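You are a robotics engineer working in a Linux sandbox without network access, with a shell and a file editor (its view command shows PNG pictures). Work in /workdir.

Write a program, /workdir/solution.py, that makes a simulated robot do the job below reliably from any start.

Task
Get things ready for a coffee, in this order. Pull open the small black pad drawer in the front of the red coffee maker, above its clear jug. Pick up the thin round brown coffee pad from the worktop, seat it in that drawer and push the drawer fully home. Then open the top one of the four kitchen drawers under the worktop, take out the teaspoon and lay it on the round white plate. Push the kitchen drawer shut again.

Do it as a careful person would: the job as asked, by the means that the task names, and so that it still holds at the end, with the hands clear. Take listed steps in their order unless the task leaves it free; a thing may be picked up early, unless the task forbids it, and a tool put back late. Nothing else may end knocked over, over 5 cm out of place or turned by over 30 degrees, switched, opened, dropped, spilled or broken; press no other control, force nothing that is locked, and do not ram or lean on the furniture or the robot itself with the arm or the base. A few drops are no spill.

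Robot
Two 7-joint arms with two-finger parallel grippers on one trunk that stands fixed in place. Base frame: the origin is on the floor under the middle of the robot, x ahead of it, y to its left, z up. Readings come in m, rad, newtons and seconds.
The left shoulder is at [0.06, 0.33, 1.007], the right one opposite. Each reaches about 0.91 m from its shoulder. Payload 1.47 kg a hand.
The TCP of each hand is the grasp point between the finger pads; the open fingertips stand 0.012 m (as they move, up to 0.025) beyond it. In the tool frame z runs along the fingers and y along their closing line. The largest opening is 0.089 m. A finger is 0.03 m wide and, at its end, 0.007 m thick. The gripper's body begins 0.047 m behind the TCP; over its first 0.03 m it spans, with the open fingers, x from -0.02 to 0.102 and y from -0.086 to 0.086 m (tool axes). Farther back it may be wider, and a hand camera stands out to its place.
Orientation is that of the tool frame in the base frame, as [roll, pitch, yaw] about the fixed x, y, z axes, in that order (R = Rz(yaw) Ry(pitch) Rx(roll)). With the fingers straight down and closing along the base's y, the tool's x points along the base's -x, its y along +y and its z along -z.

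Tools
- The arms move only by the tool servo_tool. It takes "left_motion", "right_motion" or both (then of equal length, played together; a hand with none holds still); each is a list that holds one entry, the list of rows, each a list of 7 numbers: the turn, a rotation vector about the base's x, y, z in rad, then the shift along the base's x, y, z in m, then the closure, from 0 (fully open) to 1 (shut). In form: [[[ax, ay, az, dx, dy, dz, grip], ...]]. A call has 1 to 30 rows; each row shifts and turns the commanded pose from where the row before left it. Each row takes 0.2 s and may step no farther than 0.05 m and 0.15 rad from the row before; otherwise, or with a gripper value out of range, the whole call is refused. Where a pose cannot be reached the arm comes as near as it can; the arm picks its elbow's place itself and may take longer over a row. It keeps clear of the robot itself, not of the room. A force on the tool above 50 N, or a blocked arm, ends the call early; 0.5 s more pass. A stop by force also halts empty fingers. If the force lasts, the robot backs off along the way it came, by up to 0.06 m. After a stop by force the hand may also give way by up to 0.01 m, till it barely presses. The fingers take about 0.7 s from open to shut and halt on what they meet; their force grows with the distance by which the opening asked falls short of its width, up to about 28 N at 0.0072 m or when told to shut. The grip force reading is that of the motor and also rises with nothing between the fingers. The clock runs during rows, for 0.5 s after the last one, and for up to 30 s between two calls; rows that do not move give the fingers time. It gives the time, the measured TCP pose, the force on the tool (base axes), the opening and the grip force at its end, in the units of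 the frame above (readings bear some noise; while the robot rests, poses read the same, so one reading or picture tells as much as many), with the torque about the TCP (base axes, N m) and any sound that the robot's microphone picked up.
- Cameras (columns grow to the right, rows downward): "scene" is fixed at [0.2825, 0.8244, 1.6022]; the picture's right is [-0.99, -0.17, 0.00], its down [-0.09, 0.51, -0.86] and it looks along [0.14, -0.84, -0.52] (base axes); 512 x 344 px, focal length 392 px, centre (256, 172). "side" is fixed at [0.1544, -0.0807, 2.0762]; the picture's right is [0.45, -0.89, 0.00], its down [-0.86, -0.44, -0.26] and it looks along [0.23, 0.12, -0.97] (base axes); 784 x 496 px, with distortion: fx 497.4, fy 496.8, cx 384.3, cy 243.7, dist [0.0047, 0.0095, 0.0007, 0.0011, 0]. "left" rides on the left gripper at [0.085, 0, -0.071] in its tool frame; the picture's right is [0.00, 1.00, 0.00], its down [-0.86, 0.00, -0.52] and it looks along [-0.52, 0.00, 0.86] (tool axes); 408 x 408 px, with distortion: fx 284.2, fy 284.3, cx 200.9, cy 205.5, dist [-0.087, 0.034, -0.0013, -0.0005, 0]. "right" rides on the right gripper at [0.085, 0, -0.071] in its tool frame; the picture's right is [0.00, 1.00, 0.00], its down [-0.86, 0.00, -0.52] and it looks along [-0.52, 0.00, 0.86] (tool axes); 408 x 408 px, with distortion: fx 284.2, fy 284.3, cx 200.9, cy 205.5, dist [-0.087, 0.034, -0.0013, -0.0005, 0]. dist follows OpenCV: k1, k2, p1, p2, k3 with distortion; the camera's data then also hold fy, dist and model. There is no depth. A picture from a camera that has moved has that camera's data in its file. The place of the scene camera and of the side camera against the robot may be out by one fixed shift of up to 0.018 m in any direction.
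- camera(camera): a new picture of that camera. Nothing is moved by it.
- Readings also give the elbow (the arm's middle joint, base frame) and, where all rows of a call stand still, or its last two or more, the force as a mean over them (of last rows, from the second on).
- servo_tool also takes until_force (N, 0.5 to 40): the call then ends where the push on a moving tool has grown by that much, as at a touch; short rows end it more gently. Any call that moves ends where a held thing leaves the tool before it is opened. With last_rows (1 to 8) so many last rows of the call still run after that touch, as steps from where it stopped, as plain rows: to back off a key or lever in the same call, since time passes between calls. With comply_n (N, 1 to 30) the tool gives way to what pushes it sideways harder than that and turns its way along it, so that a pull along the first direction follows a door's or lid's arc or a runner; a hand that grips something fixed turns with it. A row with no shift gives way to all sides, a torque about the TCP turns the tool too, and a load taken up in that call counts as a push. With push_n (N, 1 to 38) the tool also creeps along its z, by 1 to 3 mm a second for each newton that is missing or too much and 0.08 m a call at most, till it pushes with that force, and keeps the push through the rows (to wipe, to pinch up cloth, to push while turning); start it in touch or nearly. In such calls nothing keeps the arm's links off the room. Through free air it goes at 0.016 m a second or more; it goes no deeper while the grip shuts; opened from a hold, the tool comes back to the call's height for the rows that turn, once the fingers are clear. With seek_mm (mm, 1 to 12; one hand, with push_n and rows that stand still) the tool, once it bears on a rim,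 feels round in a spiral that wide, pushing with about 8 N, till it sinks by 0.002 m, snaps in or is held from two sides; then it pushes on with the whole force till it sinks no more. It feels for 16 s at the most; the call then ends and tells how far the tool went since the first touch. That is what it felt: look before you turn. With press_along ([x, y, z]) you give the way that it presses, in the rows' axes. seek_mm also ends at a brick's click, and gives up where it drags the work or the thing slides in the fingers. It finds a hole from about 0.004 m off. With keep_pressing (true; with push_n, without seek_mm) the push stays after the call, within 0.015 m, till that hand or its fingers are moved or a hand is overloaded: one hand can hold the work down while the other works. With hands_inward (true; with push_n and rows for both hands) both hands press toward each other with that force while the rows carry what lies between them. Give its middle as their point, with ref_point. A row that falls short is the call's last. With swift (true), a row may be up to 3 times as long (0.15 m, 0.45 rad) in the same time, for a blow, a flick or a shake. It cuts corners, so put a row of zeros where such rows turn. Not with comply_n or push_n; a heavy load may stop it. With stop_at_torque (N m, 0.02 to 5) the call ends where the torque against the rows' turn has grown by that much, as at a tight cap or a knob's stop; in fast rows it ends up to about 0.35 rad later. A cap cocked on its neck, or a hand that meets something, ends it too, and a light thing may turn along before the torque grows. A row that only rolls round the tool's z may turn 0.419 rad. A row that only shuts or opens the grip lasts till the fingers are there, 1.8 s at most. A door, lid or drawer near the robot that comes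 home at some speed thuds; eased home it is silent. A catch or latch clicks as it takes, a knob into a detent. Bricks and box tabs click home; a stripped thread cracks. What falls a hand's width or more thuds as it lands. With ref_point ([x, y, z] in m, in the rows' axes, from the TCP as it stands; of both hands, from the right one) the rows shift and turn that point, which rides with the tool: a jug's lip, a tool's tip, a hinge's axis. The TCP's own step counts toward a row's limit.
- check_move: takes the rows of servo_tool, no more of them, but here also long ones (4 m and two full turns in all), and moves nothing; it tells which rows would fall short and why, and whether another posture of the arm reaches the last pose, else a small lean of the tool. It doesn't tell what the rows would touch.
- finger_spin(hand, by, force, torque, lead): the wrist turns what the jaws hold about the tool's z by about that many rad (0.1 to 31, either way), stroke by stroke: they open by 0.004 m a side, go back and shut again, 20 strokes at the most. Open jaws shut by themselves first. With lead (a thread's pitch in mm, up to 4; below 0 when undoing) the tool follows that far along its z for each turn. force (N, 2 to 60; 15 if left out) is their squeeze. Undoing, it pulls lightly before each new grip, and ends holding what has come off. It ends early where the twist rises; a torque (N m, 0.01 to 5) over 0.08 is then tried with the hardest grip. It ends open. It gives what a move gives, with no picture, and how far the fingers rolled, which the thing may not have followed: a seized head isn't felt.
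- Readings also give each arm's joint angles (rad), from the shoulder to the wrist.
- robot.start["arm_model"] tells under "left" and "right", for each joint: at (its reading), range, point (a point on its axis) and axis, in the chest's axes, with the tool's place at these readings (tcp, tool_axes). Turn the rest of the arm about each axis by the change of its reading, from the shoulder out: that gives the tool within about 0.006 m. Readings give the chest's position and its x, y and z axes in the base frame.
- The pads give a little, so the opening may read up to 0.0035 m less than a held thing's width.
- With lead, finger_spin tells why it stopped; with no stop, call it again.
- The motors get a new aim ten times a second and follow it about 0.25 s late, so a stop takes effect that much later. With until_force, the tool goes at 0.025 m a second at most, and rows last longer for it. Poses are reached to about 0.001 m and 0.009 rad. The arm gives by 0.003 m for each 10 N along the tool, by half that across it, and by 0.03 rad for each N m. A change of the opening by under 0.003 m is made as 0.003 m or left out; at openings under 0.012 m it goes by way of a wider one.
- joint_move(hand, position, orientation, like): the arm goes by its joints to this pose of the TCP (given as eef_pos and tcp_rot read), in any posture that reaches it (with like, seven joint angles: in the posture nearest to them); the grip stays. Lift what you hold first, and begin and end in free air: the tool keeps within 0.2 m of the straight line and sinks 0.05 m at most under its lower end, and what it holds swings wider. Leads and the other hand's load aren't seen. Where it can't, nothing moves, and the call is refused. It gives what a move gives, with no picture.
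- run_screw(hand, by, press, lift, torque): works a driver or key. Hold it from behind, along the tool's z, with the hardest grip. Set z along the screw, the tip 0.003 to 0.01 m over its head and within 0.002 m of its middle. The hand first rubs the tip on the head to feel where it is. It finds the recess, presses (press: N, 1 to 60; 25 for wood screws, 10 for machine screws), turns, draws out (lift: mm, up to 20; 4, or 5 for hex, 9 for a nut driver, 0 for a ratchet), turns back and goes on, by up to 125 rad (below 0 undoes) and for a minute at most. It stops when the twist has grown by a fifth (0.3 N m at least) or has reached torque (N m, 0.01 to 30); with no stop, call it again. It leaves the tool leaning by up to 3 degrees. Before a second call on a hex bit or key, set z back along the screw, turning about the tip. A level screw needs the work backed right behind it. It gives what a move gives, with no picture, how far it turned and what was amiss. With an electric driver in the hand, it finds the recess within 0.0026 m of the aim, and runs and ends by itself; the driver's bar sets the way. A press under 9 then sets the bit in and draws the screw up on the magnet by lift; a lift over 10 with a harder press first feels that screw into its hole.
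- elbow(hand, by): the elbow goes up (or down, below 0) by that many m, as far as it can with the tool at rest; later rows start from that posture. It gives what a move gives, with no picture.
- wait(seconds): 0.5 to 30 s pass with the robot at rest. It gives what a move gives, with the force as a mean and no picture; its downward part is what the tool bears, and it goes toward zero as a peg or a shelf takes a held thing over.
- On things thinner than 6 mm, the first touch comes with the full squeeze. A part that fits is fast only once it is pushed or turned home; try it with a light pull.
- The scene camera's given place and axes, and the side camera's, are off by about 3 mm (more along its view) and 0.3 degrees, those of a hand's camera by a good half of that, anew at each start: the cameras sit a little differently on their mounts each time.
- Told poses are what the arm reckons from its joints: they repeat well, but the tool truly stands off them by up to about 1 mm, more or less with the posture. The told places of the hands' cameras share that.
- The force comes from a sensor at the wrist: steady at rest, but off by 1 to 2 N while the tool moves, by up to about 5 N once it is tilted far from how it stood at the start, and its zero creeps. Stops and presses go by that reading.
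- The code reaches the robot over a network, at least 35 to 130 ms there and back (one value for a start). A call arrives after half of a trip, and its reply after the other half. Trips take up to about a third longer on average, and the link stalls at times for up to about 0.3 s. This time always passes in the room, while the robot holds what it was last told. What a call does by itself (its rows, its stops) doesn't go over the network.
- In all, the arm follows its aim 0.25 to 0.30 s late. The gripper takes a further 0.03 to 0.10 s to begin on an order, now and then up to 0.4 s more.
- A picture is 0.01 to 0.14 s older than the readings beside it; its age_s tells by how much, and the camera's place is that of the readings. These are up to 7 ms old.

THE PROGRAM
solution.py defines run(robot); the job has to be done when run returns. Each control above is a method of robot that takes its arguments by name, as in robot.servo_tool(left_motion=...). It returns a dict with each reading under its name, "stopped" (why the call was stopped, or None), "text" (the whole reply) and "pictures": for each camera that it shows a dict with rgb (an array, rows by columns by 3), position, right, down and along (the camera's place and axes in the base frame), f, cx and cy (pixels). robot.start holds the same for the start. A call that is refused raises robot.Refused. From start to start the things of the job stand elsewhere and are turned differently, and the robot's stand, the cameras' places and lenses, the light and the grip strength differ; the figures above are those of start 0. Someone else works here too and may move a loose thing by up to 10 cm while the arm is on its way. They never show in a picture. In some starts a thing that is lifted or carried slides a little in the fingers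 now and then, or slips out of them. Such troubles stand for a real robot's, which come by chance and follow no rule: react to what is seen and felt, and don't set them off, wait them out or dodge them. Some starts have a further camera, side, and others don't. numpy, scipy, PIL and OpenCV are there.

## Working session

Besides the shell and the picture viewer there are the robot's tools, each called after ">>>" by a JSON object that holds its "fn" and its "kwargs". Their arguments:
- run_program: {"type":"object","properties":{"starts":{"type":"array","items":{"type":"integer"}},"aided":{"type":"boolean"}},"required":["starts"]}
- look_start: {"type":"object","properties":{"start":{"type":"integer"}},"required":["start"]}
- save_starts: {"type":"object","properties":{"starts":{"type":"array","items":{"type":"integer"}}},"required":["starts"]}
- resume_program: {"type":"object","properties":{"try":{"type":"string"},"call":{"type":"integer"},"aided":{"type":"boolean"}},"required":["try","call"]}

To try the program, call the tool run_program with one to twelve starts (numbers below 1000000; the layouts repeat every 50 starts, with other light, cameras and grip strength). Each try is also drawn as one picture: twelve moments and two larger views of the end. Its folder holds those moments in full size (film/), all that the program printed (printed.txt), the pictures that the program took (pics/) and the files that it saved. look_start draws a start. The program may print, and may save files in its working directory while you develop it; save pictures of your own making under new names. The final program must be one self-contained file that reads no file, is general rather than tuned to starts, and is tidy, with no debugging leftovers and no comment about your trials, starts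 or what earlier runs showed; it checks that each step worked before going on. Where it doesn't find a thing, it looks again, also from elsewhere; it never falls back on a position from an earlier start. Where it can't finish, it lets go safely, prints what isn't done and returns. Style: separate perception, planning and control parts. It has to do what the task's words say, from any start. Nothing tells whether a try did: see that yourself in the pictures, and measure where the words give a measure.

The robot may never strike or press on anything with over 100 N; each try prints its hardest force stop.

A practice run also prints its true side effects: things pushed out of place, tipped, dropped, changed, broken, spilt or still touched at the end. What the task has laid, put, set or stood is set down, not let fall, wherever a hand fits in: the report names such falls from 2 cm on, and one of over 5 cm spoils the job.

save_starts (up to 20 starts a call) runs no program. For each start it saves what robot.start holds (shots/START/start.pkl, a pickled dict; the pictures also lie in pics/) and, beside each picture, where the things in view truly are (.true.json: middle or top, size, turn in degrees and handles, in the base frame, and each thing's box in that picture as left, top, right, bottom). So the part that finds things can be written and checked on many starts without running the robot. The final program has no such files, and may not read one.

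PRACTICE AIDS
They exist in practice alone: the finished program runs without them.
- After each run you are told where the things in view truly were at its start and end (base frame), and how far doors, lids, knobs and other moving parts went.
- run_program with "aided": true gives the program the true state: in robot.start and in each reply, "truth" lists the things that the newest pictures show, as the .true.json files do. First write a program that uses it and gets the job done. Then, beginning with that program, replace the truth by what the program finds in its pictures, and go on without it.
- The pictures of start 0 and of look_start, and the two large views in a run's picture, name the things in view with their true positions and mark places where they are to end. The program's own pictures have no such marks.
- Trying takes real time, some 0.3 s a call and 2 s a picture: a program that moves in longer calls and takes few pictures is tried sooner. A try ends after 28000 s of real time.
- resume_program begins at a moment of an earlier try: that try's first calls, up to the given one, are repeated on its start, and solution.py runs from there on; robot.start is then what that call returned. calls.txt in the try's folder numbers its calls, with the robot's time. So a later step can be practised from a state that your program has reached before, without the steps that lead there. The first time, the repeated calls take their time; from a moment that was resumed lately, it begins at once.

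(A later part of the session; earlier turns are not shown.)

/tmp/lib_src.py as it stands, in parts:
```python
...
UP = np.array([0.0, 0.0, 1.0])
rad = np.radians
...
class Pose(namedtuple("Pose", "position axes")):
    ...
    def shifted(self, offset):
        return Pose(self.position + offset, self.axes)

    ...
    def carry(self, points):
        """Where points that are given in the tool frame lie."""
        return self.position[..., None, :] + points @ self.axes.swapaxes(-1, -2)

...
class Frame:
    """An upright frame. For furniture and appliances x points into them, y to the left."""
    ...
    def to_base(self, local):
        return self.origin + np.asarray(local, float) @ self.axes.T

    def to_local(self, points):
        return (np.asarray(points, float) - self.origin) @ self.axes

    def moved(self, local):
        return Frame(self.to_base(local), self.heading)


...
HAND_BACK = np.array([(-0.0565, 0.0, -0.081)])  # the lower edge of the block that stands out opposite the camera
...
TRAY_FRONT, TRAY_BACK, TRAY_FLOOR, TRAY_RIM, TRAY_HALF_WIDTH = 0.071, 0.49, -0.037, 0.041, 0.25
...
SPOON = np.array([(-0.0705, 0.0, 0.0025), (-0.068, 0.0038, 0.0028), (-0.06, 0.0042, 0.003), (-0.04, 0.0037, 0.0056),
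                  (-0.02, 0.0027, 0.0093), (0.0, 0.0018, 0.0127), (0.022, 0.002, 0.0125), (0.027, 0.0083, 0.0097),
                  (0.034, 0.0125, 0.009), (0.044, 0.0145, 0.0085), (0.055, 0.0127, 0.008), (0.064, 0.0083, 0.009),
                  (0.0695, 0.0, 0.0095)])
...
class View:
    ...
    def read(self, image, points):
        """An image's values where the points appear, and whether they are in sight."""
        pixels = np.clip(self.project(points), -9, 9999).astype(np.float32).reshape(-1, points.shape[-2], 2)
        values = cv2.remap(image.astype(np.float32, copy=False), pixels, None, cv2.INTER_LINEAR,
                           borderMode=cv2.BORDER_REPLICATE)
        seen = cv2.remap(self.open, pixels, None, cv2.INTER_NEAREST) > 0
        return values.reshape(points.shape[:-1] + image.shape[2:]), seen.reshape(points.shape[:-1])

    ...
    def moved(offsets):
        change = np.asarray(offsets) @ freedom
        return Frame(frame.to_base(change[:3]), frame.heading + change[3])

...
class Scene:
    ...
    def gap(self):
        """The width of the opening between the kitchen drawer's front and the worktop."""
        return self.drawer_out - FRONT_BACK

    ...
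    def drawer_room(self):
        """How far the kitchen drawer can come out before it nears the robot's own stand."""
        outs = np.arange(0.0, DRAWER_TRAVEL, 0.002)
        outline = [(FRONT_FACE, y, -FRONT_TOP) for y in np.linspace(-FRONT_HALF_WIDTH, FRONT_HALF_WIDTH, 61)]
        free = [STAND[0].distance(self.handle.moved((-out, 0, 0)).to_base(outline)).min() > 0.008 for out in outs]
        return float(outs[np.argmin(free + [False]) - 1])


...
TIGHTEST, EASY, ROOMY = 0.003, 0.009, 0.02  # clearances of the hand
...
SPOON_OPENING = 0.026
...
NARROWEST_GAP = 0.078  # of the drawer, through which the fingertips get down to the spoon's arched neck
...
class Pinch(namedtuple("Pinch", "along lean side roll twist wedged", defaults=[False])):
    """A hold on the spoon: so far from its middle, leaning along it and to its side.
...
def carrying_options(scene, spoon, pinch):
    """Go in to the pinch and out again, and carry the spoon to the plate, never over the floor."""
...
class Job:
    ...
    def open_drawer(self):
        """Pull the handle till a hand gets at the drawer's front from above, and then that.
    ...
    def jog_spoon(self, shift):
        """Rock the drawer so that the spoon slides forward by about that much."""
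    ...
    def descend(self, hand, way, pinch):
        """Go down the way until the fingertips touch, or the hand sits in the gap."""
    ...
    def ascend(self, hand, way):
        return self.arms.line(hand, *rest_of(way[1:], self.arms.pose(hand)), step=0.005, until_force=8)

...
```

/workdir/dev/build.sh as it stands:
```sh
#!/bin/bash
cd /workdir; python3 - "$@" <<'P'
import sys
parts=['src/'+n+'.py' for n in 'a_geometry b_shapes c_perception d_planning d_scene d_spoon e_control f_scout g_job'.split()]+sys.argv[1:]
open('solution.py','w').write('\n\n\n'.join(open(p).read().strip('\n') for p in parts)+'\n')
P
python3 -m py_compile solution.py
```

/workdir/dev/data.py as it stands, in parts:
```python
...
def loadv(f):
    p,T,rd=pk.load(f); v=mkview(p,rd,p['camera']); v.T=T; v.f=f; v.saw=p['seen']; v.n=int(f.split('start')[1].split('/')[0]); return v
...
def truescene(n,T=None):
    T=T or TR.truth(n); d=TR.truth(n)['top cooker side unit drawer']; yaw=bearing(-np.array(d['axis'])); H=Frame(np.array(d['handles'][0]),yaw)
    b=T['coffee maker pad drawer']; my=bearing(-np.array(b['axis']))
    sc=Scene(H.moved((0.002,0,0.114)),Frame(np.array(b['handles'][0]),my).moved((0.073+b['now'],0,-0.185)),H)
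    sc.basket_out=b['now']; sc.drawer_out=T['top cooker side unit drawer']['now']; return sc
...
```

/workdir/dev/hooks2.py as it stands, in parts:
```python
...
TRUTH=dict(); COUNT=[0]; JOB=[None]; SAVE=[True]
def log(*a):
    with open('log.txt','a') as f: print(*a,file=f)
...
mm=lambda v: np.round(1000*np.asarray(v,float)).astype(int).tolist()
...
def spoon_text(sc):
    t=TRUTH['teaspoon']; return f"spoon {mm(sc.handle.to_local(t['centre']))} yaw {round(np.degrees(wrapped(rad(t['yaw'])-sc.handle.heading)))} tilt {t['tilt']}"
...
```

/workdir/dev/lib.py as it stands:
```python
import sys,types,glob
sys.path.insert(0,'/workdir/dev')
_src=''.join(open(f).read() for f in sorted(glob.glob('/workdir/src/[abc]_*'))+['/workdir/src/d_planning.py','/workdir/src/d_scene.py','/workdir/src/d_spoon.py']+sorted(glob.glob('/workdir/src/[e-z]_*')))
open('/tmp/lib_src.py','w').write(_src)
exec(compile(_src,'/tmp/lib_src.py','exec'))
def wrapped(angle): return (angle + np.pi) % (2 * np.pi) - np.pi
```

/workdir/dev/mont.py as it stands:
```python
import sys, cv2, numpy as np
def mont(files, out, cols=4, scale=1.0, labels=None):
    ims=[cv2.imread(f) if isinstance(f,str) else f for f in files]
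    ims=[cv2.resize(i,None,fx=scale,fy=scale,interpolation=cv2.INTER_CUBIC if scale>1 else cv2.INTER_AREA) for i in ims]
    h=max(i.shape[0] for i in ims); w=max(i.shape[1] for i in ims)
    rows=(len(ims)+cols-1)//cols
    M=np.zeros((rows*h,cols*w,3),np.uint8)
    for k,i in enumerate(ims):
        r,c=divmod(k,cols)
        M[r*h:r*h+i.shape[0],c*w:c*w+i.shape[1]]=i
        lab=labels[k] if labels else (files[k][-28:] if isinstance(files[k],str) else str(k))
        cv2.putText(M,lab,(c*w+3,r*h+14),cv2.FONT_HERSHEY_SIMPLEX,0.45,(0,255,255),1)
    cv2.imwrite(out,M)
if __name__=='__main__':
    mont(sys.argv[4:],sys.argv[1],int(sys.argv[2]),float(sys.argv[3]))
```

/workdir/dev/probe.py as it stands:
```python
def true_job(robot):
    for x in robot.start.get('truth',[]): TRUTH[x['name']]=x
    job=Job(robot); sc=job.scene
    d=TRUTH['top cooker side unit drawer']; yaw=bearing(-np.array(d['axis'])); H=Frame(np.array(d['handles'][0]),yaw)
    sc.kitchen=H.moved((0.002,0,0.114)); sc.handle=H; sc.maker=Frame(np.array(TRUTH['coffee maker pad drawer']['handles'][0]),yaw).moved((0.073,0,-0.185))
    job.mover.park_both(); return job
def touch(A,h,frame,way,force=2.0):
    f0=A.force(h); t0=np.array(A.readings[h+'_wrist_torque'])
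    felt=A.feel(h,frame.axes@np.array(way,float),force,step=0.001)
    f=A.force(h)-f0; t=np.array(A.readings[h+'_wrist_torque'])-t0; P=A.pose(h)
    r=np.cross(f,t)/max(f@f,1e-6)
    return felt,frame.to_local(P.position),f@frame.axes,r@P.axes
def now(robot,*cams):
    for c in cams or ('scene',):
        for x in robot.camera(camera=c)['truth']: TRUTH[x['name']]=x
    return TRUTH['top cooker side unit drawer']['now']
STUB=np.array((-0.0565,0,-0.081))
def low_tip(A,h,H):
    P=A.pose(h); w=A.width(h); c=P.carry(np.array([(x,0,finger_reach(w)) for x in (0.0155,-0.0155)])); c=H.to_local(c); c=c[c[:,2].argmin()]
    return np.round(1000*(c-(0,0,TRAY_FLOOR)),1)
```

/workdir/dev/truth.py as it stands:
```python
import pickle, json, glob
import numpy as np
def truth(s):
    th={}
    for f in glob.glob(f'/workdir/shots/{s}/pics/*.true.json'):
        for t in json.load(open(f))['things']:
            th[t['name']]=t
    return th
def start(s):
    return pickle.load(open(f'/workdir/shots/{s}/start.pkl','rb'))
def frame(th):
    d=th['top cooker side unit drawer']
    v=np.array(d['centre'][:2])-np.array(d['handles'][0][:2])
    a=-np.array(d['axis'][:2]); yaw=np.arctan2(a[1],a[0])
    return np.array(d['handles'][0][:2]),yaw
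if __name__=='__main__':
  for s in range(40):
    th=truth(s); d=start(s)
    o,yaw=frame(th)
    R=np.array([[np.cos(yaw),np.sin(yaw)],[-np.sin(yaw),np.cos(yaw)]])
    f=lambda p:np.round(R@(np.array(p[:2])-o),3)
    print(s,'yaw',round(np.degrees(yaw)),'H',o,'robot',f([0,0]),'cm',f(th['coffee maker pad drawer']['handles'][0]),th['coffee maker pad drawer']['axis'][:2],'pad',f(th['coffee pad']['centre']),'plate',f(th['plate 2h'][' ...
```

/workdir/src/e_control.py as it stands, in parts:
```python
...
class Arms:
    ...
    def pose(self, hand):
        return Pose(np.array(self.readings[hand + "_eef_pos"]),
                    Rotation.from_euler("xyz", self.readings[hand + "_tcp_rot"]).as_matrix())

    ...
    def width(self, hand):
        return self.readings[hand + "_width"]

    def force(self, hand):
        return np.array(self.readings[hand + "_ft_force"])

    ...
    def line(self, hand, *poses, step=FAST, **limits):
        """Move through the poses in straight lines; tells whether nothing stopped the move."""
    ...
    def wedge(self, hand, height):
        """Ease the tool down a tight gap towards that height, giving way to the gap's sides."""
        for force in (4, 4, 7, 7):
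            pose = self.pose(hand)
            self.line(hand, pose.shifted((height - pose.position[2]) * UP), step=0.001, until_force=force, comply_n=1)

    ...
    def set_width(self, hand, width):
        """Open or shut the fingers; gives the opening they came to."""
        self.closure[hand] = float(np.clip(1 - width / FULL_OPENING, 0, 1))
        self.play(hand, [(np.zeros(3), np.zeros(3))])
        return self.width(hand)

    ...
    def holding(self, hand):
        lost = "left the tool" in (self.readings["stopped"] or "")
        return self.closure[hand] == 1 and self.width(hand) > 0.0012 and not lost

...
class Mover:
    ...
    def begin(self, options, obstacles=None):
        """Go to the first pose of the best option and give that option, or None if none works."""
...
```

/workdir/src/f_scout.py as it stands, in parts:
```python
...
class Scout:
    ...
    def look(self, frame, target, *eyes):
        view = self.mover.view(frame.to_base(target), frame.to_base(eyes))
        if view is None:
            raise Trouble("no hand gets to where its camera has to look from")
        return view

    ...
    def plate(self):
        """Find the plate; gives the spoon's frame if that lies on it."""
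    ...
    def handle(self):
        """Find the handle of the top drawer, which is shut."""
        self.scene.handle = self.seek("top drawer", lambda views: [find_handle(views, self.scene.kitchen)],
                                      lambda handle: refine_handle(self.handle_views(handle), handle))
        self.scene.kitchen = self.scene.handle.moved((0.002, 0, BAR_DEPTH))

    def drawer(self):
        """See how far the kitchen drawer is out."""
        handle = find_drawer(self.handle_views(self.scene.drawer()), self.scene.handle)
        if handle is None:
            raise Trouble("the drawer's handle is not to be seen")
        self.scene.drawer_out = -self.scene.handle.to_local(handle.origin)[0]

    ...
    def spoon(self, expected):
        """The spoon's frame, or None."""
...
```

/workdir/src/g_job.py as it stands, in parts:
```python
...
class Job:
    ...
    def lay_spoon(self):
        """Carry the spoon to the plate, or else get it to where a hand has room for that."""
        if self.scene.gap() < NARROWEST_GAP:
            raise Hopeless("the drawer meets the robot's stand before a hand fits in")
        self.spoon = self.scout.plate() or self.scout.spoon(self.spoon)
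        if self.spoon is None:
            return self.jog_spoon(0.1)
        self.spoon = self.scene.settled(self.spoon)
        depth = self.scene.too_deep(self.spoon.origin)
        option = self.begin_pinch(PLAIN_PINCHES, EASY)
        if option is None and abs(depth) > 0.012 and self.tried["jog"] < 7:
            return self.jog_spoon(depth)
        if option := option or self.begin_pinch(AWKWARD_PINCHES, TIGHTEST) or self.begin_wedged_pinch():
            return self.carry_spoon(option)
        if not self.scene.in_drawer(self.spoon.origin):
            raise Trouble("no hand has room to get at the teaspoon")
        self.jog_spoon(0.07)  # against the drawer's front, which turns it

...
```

```bash
cd /workdir/dev; python3 - <<'E'
from data import *
for f in sorted(glob.glob('/workdir/runs/060_start32/*spoonnear.pkl'))[2:9]:
    v=loadv(f); print(f.split('/')[-1], v.T['teaspoon'])
E
grep -A9 "PLAN right Pinch" /workdir/runs/060_start32/log.txt | cut -c1-150 | grep -E "wedge r|set_w" | head -20; grep -A12 "PLAN right Pinch" /workdir/runs/059_start35/log.txt | cut -c1-150 | grep -E "PLAN|WEDGE|set_w|ascend";  grep -A12 "PLAN right Pinch" /workdir/runs/059_start40/log.txt | cut -c1-150
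```

```text
11_spoonnear.pkl {'name': 'teaspoon', 'centre': [0.593, -0.253, 0.767], 'size': [0.14, 0.029, 0.014], 'yaw': -46.0, 'tilt': 0, 'foot_top_z': [0.759, 0.774], 'handles': [[0.58, -0.239, 0.766]]}
15_spoonnear.pkl {'name': 'teaspoon', 'centre': [0.55, -0.21, 0.767], 'size': [0.14, 0.029, 0.014], 'yaw': -47.0, 'tilt': 0, 'foot_top_z': [0.759, 0.774], 'handles': [[0.536, -0.196, 0.766]]}
19_spoonnear.pkl {'name': 'teaspoon', 'centre': [0.507, -0.167, 0.767], 'size': [0.14, 0.029, 0.014], 'yaw': -47.0, 'tilt': 0, 'foot_top_z': [0.759, 0.774], 'handles': [[0.494, -0.153, 0.766]]}
21_spoonnear.pkl {'name': 'teaspoon', 'centre': [0.507, -0.167, 0.767], 'size': [0.14, 0.029, 0.014], 'yaw': -47.0, 'tilt': 0, 'foot_top_z': [0.759, 0.774], 'handles': [[0.494, -0.153, 0.766]]}
23_spoonnear.pkl {'name': 'teaspoon', 'centre': [0.507, -0.167, 0.767], 'size': [0.14, 0.029, 0.014], 'yaw': -47.0, 'tilt': 0, 'foot_top_z': [0.759, 0.774], 'handles': [[0.494, -0.153, 0.766]]}
25_spoonnear.pkl {'name': 'teaspoon', 'centre': [0.507, -0.167, 0.767], 'size': [0.14, 0.029, 0.014], 'yaw': -47.0, 'tilt': 0, 'foot_top_z': [0.759, 0.774], 'handles': [[0.494, -0.153, 0.766]]}
27_spoonnear.pkl {'name': 'teaspoon', 'centre': [0.507, -0.167, 0.767], 'size': [0.14, 0.029, 0.014], 'yaw': -47.0, 'tilt': 0, 'foot_top_z': [0.759, 0.774], 'handles': [[0.494, -0.153, 0.766]]}
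     wedge r t 551.3 p [497, -157, 797] F [0.0, 0.4, -0.1] w 0.0259 FELT
     wedge r t 552.6 p [497, -157, 796] F [0.4, 0.3, -0.1] w 0.0259 FELT
     wedge r t 554.0 p [498, -156, 796] F [0.8, 1.0, -0.7] w 0.0259 FELT
     wedge r t 555.5 p [498, -156, 796] F [0.3, 0.6, -0.4] w 0.0259 FELT
     set_width r t 557.6 p [498, -156, 797] F [-2.0, 0.9, 2.1] w 0.0 
     set_width r t 558.6 p [498, -156, 797] F [-0.7, 0.3, 2.2] w 0.0259 
     wedge r t 604.8 p [496, -158, 814] F [-0.9, 0.7, 0.3] w 0.0255 FELT
     wedge r t 606.1 p [497, -158, 814] F [-0.9, 0.5, 0.0] w 0.0255 FELT
     wedge r t 607.9 p [498, -158, 813] F [-0.9, 1.0, -0.4] w 0.0255 FELT
     wedge r t 612.8 p [498, -157, 797] F [0.3, 0.9, -0.1] w 0.0255 FELT
     set_width r t 613.9 p [498, -158, 797] F [-0.8, 0.6, 1.0] w 0.0 
     set_width r t 615.1 p [498, -158, 797] F [-0.4, 0.7, -0.3] w 0.0259 
     wedge r t 663.4 p [494, -160, 797] F [-0.4, 0.7, 0.2] w 0.0263 FELT
     wedge r t 664.8 p [494, -160, 797] F [0.0, 0.5, -0.1] w 0.0263 FELT
     wedge r t 666.4 p [494, -160, 796] F [0.4, 0.6, -0.8] w 0.0263 FELT
     wedge r t 667.8 p [494, -160, 796] F [0.4, 0.3, -0.1] w 0.0263 FELT
     set_width r t 669.1 p [494, -160, 797] F [-0.1, 1.0, 1.3] w 0.0 
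     set_width r t 670.1 p [494, -160, 797] F [-0.5, 0.0, 1.8] w 0.0259 
     wedge r t 718.3 p [496, -158, 813] F [-0.5, 0.7, -0.7] w 0.0255 FELT
     wedge r t 722.9 p [496, -157, 797] F [-0.4, 0.2, -0.8] w 0.0255 FELT
  PLAN right Pinch [0.02, -0.436, 0.0, 3.142, 0.0, 1.0] 6.12 free -7 cpu 48
  WEDGE tip [-20.4 150.3   8.1] stub [ -0.4 149.1 -17.3] gap 83
     set_width r t 250.1 p [534, -48, 798] F [-0.2, 0.5, 4.0] w 0.002 
     ascend r t 251.2 p [532, -50, 811] F [0.2, 0.1, 0.2] w 0.0 stopped in row 4 (right hand): the held thing left the tool; the commanded pose is now
     set_width r t 252.2 p [532, -50, 811] F [0.1, 0.1, 0.0] w 0.026 
     ascend r t 262.7 p [490, -6, 978] F [0.3, 0.0, 0.4] w 0.026 
     set_width r t 267.3 p [258, -403, 1116] F [0.3, 0.0, 0.3] w 0.0888 
  PLAN right Pinch [0.019, -0.436, 0.0, 3.142, 0.0, 1.0] 5.92 free -7 cpu 66
  WEDGE tip [-21.  153.5   8.3] stub [ -0.4 152.  -17.1] gap 83
     set_width r t 358.9 p [536, -46, 798] F [-1.0, 0.6, 3.1] w 0.0 
     set_width r t 360.3 p [536, -46, 796] F [-1.0, 0.7, 0.7] w 0.026 
     ascend r t 371.2 p [495, -7, 977] F [0.2, 0.1, 0.1] w 0.026 
     set_width r t 377.3 p [258, -402, 1118] F [-0.2, 0.1, 0.2] w 0.0888 
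  PLAN right Pinch [0.024, -0.436, 0.0, 3.142, 0.0, 1.0] 6.14 free -7 cpu 89
  WEDGE tip [-21.  178.4   8.2] stub [ -0.8 177.2 -17.2] gap 83
     set_width r t 473.2 p [553, -28, 798] F [0.0, 0.6, 2.7] w 0.002 
     ascend r t 484.5 p [509, 12, 976] F [0.3, 0.1, -0.3] w 0.002 
     set_width r t 496.5 p [312, -420, 957] F [0.1, -0.1, 0.2] w 0.026 
     set_width r t 502.1 p [258, -402, 1117] F [-0.1, 0.2, -0.1] w 0.0888 
  PLAN right Pinch [-0.022, 0.297, 0.0, 0.0, 0.0, 1.0] 2.22 free 4 cpu 72
     descend r t 417.2 p [553, 8, 821] F [0.6, 0.3, 0.2] w 0.026 
     wedge r t 422.7 p [553, 8, 788] F [0.3, 0.4, 0.3] w 0.026 FELT
     wedge r t 424.2 p [554, 8, 788] F [0.7, 0.2, 0.0] w 0.026 FELT
  WEDGE tip [ -41.3 -179.1    2.9] stub [  -5.4 -179.   -26.3] gap 96
     set_width r t 425.2 p [554, 8, 788] F [0.3, 0.5, -0.1] w 0.0032 
     ascend r t 436.3 p [514, -30, 974] F [-0.5, -0.6, -1.0] w 0.0032 
     carry_spoon r t 441.0 p [752, -46, 1016] F [0.2, -0.1, 0.3] w 0.0032 
   view 35_platebelow.pkl right
  PLATEBELOW err [1, -4, -2] 92
     feel r t 445.0 p [751, -46, 954] F [0.2, 0.3, -0.1] w 0.0032 
     feel r t 447.2 p [752, -45, 944] F [0.3, -0.3, 0.9] w 0.0032 FELT
     set_width r t 448.2 p [752, -45, 944] F [0.3, 0.0, 0.1] w 0.026 
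```

```bash
cd /workdir; cat > dev/p5.py <<'E'
def wp(scene, spoon, lean):
    kitchen, slack = scene.kitchen, scene.gap() - NARROWEST_GAP
    inward = spoon.inward @ kitchen.inward
    facing = np.sign(inward)
    pinch = Pinch(0.0, facing * rad(lean), 0.0, np.arccos(facing), 0.0, True)
    heading = kitchen.heading + pinch.roll
    place = -kitchen.to_local(pinch.pose(Frame(kitchen.origin, heading)).carry(HAND_BACK))[0, 0] - 0.001 - slack / 4
    along = (place - kitchen.to_local(spoon.origin)[0]) / inward
    crossing = Frame(spoon.to_base((along, 0, 0)), heading)
    room = scene.drawer().to_local(crossing.origin)[0] - TRAY_FRONT - 2 * TIGHTEST
    along = facing * min(facing * along, room - SPOON[-1, 0])
    return crossing.moved((-along, 0, 0)), pinch._replace(along=along)
def tspoon(job):
    sc=job.scene; t=TRUTH.get('teaspoon'); y=0.1 if t is None else sc.handle.to_local(t['centre'])[1]
    job.scout.look(sc.handle,(0,y,TRAY_FLOOR),(-0.06,y,0.3)); t=TRUTH['teaspoon']
    sc.drawer_out=TRUTH['top cooker side unit drawer']['now']
    c=sc.handle.to_local(t['centre']); return Frame(sc.handle.to_base((c[0],c[1],TRAY_FLOOR)),rad(t['yaw']))
def trial(job,lean,pre):
    sc=job.scene; A=job.arms; sp=tspoon(job)
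    if sc.handle.to_local(sp.origin)[0]>0.002:
        job.jog_spoon(0.024); sp=tspoon(job)
    o=job.mover.begin(carrying_options(sc,*wp(sc,sp,lean)))
    if o is None: print('lean',lean,'no plan'); return
    h,way,pinch=o.hand,o.notes['way'],o.notes['hold']
    job.descend(h,way,pinch); t0=low_tip(A,h,sc.handle); f0=A.force(h)
    if pre: A.line(h,A.pose(h).shifted(-pre*UP),step=0.001)
    t1=low_tip(A,h,sc.handle); f1=A.force(h)-f0
    w=A.set_width(h,0.0); t2=low_tip(A,h,sc.handle); f2=A.force(h)-f0
    al=sp.to_local(sc.handle.to_base(t2/1000))
    up=False
    if A.holding(h):
        A.line(h,way[1],step=0.003,until_force=8); up=A.holding(h)
        if up:
            A.line(h,way[2],way[3],way[2],way[1],step=0.005,until_force=8); up=(up,A.holding(h),A.width(h))
            if A.holding(h): A.wedge(h,way[0].position[2]-0.006)
    print('lean',lean,'pre',pre,spoon_text(sc),'tip',t0,t1[2],t2[2],'F',np.round(f1@sc.handle.axes),np.round(f2@sc.handle.axes),'at',mm(al[:2]),'w',w,'up',up)
    A.set_width(h,SPOON_OPENING); job.ascend(h,way)
TRIALS=[(25,0.003),(28,0.003),(30,0.003),(22,0.003),(28,0.005),(28,0.0),(25,0.005),(31,0.005)]
def run(robot):
    T0[0]=time.process_time(); job=JOB[0]=true_job(robot); sc=job.scene
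    job.open_drawer(); sc.drawer_out=now(robot); job.scout.plate()
    if sc.handle.origin[1]<-0.2: 
        for i in range(3): job.jog_spoon(0.1)
    for t in TRIALS:
        try: trial(job,*t)
        except Trouble as e: print(t,e)
    log('END')
E
grep -n "def look" -A16 src/f_scout.py; python3 - <<'E'
import sys; sys.path.insert(0,'/workdir/dev')
import truth as TR
for n in (32,35): print(TR.truth(n)['top cooker side unit drawer']['handles'])
E
dev/build.sh dev/hooks2.py dev/probe.py dev/p5.py
```

```text
23:    def look(self, frame, target, *eyes):
24-        view = self.mover.view(frame.to_base(target), frame.to_base(eyes))
25-        if view is None:
26-            raise Trouble("no hand gets to where its camera has to look from")
27-        return view
28-
29-    def surveys(self):
30-        """Sets of wide views: those at hand, and then new ones from other places along the worktop."""
31-        yield self.wide
32-        kitchen = self.scene.kitchen
33-        for places in ((-0.2, 0.2), (0.45, 0.0, -0.45)):
34-            self.mover.park_both()
35-            views = [self.arms.view(camera) for camera in self.fixed]
36-            for y in np.add(places, kitchen.to_local(BASE.origin)[1]):
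37-                eyes = kitchen.to_base([(-0.22, y, 0.4), (-0.28, y, 0.33)])
38-                views.append(self.mover.view(kitchen.to_base((0.08, y, 0)), eyes))
39-            self.wide = [view for view in views[::-1] if view]
[[0.439, -0.237, 0.796]]
[[0.439, -0.166, 0.796]]
```

>>> {"fn": "run_program", "kwargs": {"starts": [32,35], "aided": true}}

```text
start 32: the program ran to its end; ended at 368 s after 190 calls; force stops 0; side effects: none; picture: runs/061_start32/film.png
truly, at the start (base frame, m): coffee maker pad drawer middle [0.505, -0.575, 1.09], slid to -0.0 (shut 0.0, open 0.115); coffee pad middle [0.482, -0.36, 0.915], turned -49.0 degrees; top cooker side unit drawer middle [0.614, -0.411, 0.778], slid to 0.0 (shut 0.0, open 0.475); plate 2h top [0.269, -0.58, 0.915], turned -45.0 degrees; plate middle [0.269, -0.58, 0.921], turned -45.0 degrees; coffee maker switch middle [0.379, -0.647, 0.943], turned to -10.0 degrees (shut -10.0, open 10.0); egg boiler lid middle [0.198, -0.933, 1.023], turned -135.0 degrees; egg boiler switch middle [0.13, -0.854, 0.943], turned to -10.0 degrees (shut -10.0, open 10.0); coffee maker tank middle [0.458, -0.723, 1.01], turned -135.0 degrees
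truly, at the end (base frame, m): coffee maker pad drawer middle [0.505, -0.575, 1.09], slid to -0.0 (shut 0.0, open 0.115); coffee pad middle [0.482, -0.36, 0.915], turned -49.0 degrees; top cooker side unit drawer middle [0.514, -0.312, 0.778], slid to 0.141 (shut 0.0, open 0.475); teaspoon middle [0.456, -0.2, 0.767], turned -83.0 degrees; plate 2h top [0.269, -0.58, 0.915], turned -45.0 degrees; coffee pad dish middle [0.566, -0.283, 0.922], turned -135.0 degrees; toaster browning dial middle [0.751, -0.227, 0.948], turned to 100.0 degrees (shut 0.0, open 250.0); toaster cancel button middle [0.796, -0.187, 0.948], slid to -0.0 (shut 0.0, open 0.002); coffee jug middle [0.498, -0.568, 0.992], turned -135.0 degrees; toaster lever middle [0.849, -0.283, 1.036], slid to -0.0 (shut 0.0, open 0.076); toaster middle [0.871, -0.305, 1.005], turned -135.0 degrees; plate middle [0.269, -0.58, 0.921], turned -45.0 degrees; coffee maker middle [0.493, -0.645, 1.035], turned -135.0 degrees; second cooker side unit drawer middle [0.614, -0.411, 0.635], slid to 0.0 (shut 0.0, open 0.475); coffee maker switch middle [0.379, -0.647, 0.943], turned to -10.0 degrees (shut -10.0, open 10.0)
truly, parts that move: coffee maker pad drawer slides from 0 (shut) to 115 (open) mm: -0 at the start, -0 to -0 on the way, -0 at the end; top cooker side unit drawer slides from 0 (shut) to 475 (open) mm: 0 at the start, 0 to 141.5 on the way, 141 at the end; coffee maker switch turns from -10 (shut) to 10 (open) degrees: -10 at the start, -10 to -10 on the way, -10 at the end; egg boiler switch turns from -10 (shut) to 10 (open) degrees: -10 at the start, -10 to -10 on the way, -10 at the end; toaster browning dial turns from 0 (shut) to 250 (open) degrees: 100 at the start, 100 to 100 on the way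, 100 at the end; toaster cancel button slides from 0 (shut) to 2 (open) mm: -0 at the start, -0 to -0 on the way, -0 at the end; toaster lever slides from 0 (shut) to 76 (open) mm: -0 at the start, -0 to -0 on the way, -0 at the end; second cooker side unit drawer slides from 0 (shut) to 475 (open) mm: 0 at the start, 0 to 0 on the way, 0 at the end
lean 25 pre 0.003 spoon [-1, 98, -29] yaw -2 tilt 0 tip [-21.   98.5   9. ] 9.0 9.4 F [-0. -3.  7.] [-1. -2.  7.] at [-20, 2] w 0.0 up False
lean 28 no plan
lean 30 no plan
lean 22 pre 0.003 spoon [-1, 112, -29] yaw -8 tilt 0 tip [-27.4 115.3   8.4] 8.3 8.8 F [-1. -3.  7.] [-1. -3.  6.] at [-27, 1] w 0.0 up False
lean 28 no plan
lean 28 no plan
lean 25 pre 0.005 spoon [-16, 35, -29] yaw -39 tilt 18 tip [-20.3  35.2   8.9] 8.5 11.5 F [-1. -5. 12.] [-0. -1. 14.] at [-6, 1] w 0.0 up False
lean 31 no plan

start 35: the program ran to its end; ended at 356 s after 194 calls; force stops 0; side effects: none; picture: runs/061_start35/film.png
truly, at the start (base frame, m): coffee maker pad drawer middle [0.505, -0.504, 1.09], slid to -0.0 (shut 0.0, open 0.115); coffee pad middle [0.451, -0.291, 0.915], turned -68.0 degrees; top cooker side unit drawer middle [0.614, -0.341, 0.778], slid to 0.0 (shut 0.0, open 0.475); plate 2h top [0.292, -0.435, 0.915], turned 30.0 degrees; plate middle [0.292, -0.435, 0.921], turned 30.0 degrees; coffee jug middle [0.498, -0.497, 0.992], turned -135.0 degrees; coffee maker switch middle [0.379, -0.577, 0.943], turned to -10.0 degrees (shut -10.0, open 10.0); coffee maker middle [0.493, -0.574, 1.035], turned -135.0 degrees; coffee maker tank middle [0.458, -0.652, 1.01], turned -135.0 degrees
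truly, at the end (base frame, m): coffee maker pad drawer middle [0.505, -0.504, 1.09], slid to -0.0 (shut 0.0, open 0.115); coffee pad middle [0.451, -0.291, 0.915], turned -68.0 degrees; top cooker side unit drawer middle [0.514, -0.241, 0.778], slid to 0.1409 (shut 0.0, open 0.475); teaspoon middle [0.572, -0.026, 0.767], turned 89.0 degrees; plate 2h top [0.292, -0.435, 0.915], turned 30.0 degrees; coffee pad dish middle [0.566, -0.212, 0.922], turned -135.0 degrees; toaster browning dial middle [0.751, -0.156, 0.948], turned to 100.0 degrees (shut 0.0, open 250.0); toaster cancel button middle [0.796, -0.116, 0.948], slid to -0.0 (shut 0.0, open 0.002); toaster lever middle [0.849, -0.212, 1.036], slid to -0.0 (shut 0.0, open 0.076); toaster middle [0.871, -0.234, 1.005], turned -135.0 degrees
truly, parts that move: coffee maker pad drawer slides from 0 (shut) to 115 (open) mm: -0 at the start, -0 to -0 on the way, -0 at the end; top cooker side unit drawer slides from 0 (shut) to 475 (open) mm: 0 at the start, 0 to 141.3 on the way, 140.9 at the end; coffee maker switch turns from -10 (shut) to 10 (open) degrees: -10 at the start, -10 to -10 on the way, -10 at the end; egg boiler switch turns from -10 (shut) to 10 (open) degrees: -10 at the start, -10 to -10 on the way, -10 at the end; toaster browning dial turns from 0 (shut) to 250 (open) degrees: 100 at the start, 100 to 100 on the way, 100 at the end; toaster cancel button slides from 0 (shut) to 2 (open) mm: -0 at the start, -0 to -0 on the way, -0 at the end; second cooker side unit drawer slides from 0 (shut) to 475 (open) mm: 0 at the start, 0 to 0 on the way, 0 at the end; third cooker side unit drawer slides from 0 (shut) to 475 (open) mm: 0 at the start, 0 to 0 on the way, 0 at the end
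lean 25 pre 0.003 spoon [0, 136, -29] yaw 141 tilt 0 tip [-21.  150.9   8.4] 8.5 10.4 F [-0. -3.  5.] [-1. -2.  8.] at [27, 1] w 0.0023 up (True, True, 0.0016)
lean 28 no plan
lean 30 no plan
lean 22 pre 0.003 spoon [0, 132, -29] yaw 128 tilt 5 tip [-27.6 160.3   7.5] 7.6 8.2 F [-0. -3.  5.] [-0. -3.  5.] at [41, 4] w 0.0 up False
lean 28 no plan
lean 28 no plan
lean 25 pre 0.005 spoon [-4, 172, -29] yaw 121 tilt 18 tip [-21.2 195.   10.1] 9.9 10.1 F [-1. -2.  5.] [0. 0. 5.] at [30, 3] w 0.0 up False
lean 31 no plan
```

```bash
cd /workdir; sed -i 's/self.tried\["jog"\] < 7/self.tried["jog"] < 5/' src/g_job.py; dev/build.sh; cd dev; python3 - <<'E'
from data import *
import re,os
last={}
for d in sorted(glob.glob('/workdir/runs/0[3-5]*_start*')):
    s=d.split('start')[1]
    if not s.isdigit(): continue
    p=open(d+'/printed.txt').read() if os.path.exists(d+'/printed.txt') else ''
    ok='+' if ('undone []' in p or 'The pad is in' in p) else ('-' if ('undone' in p or 'Not done' in p) else '?')
    last.setdefault(int(s)%50,[]).append(d.split('runs/')[1][1:3]+ok)
for n in range(50):
    sc=truescene(n); print(n,round(np.degrees(sc.handle.heading)),round(1000*sc.drawer_room()),*last.get(n,[]),end=' | ')
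E
cd ..; dev/build.sh dev/hooks2.py
```

```text
0 0 350 38+ 53? 54? 55? 56? | 1 -45 176 31+ 37+ 38- 40+ 42+ 42+ | 2 0 350 38+ | 3 45 240 30? 31+ 37+ 38+ 42+ 42+ | 4 -45 176 31+ 37+ 38+ 42+ 42+ | 5 0 300 38+ 52+ | 6 0 400 32+ 38+ | 7 0 400 32- 33+ 38+ 52+ | 8 0 300 38+ 52+ | 9 0 400 32+ 38+ | 10 0 350 33+ 40+ | 11 0 300 33- 35+ 40+ | 12 0 350 33- 34+ 35+ 40+ | 13 0 400 33- 34+ 35+ 40+ | 14 0 300 40+ | 15 0 350 33+ 34+ 35+ 40+ | 16 0 350 32+ 40+ | 17 0 350 33- 34+ 35+ 36+ 40+ | 18 0 350 34+ 35+ 40+ | 19 0 400 40+ 52+ | 20 0 350 40+ 52+ | 21 0 300 34+ 41+ | 22 0 300 32+ 41+ | 23 0 458 31+ 41+ | 24 0 350 32+ 41+ | 25 0 300 41+ | 26 0 350 41+ | 27 0 300 32+ 41+ 52+ | 28 0 300 32+ 41+ 52+ | 29 0 300 41+ | 30 0 300 36+ 41+ 52+ | 31 0 350 36+ 41+ | 32 -45 126 37- 41- 57? 58? 59- | 33 0 450 36+ 42+ | 34 0 350 36+ 42+ | 35 -45 126 37- 52- 59+ | 36 0 400 36+ 42+ 52+ | 37 0 300 36+ 42+ | 38 0 350 36+ 42+ | 39 0 350 36+ 42+ | 40 45 140 43- 59+ | 41 0 400 43+ | 42 0 300 43+ | 43 0 400 43+ | 44 0 350 43- 47+ 48? 49? 50+ 50+ 50+ 50+ 50+ 50+ 51+ 51+ 51+ 51+ | 45 0 350 43+ | 46 -45 76 43- 52- | 47 0 400 43- 46+ 51+ 51+ | 48 0 300 43+ 52+ | 49 0 350 43+ | 
```

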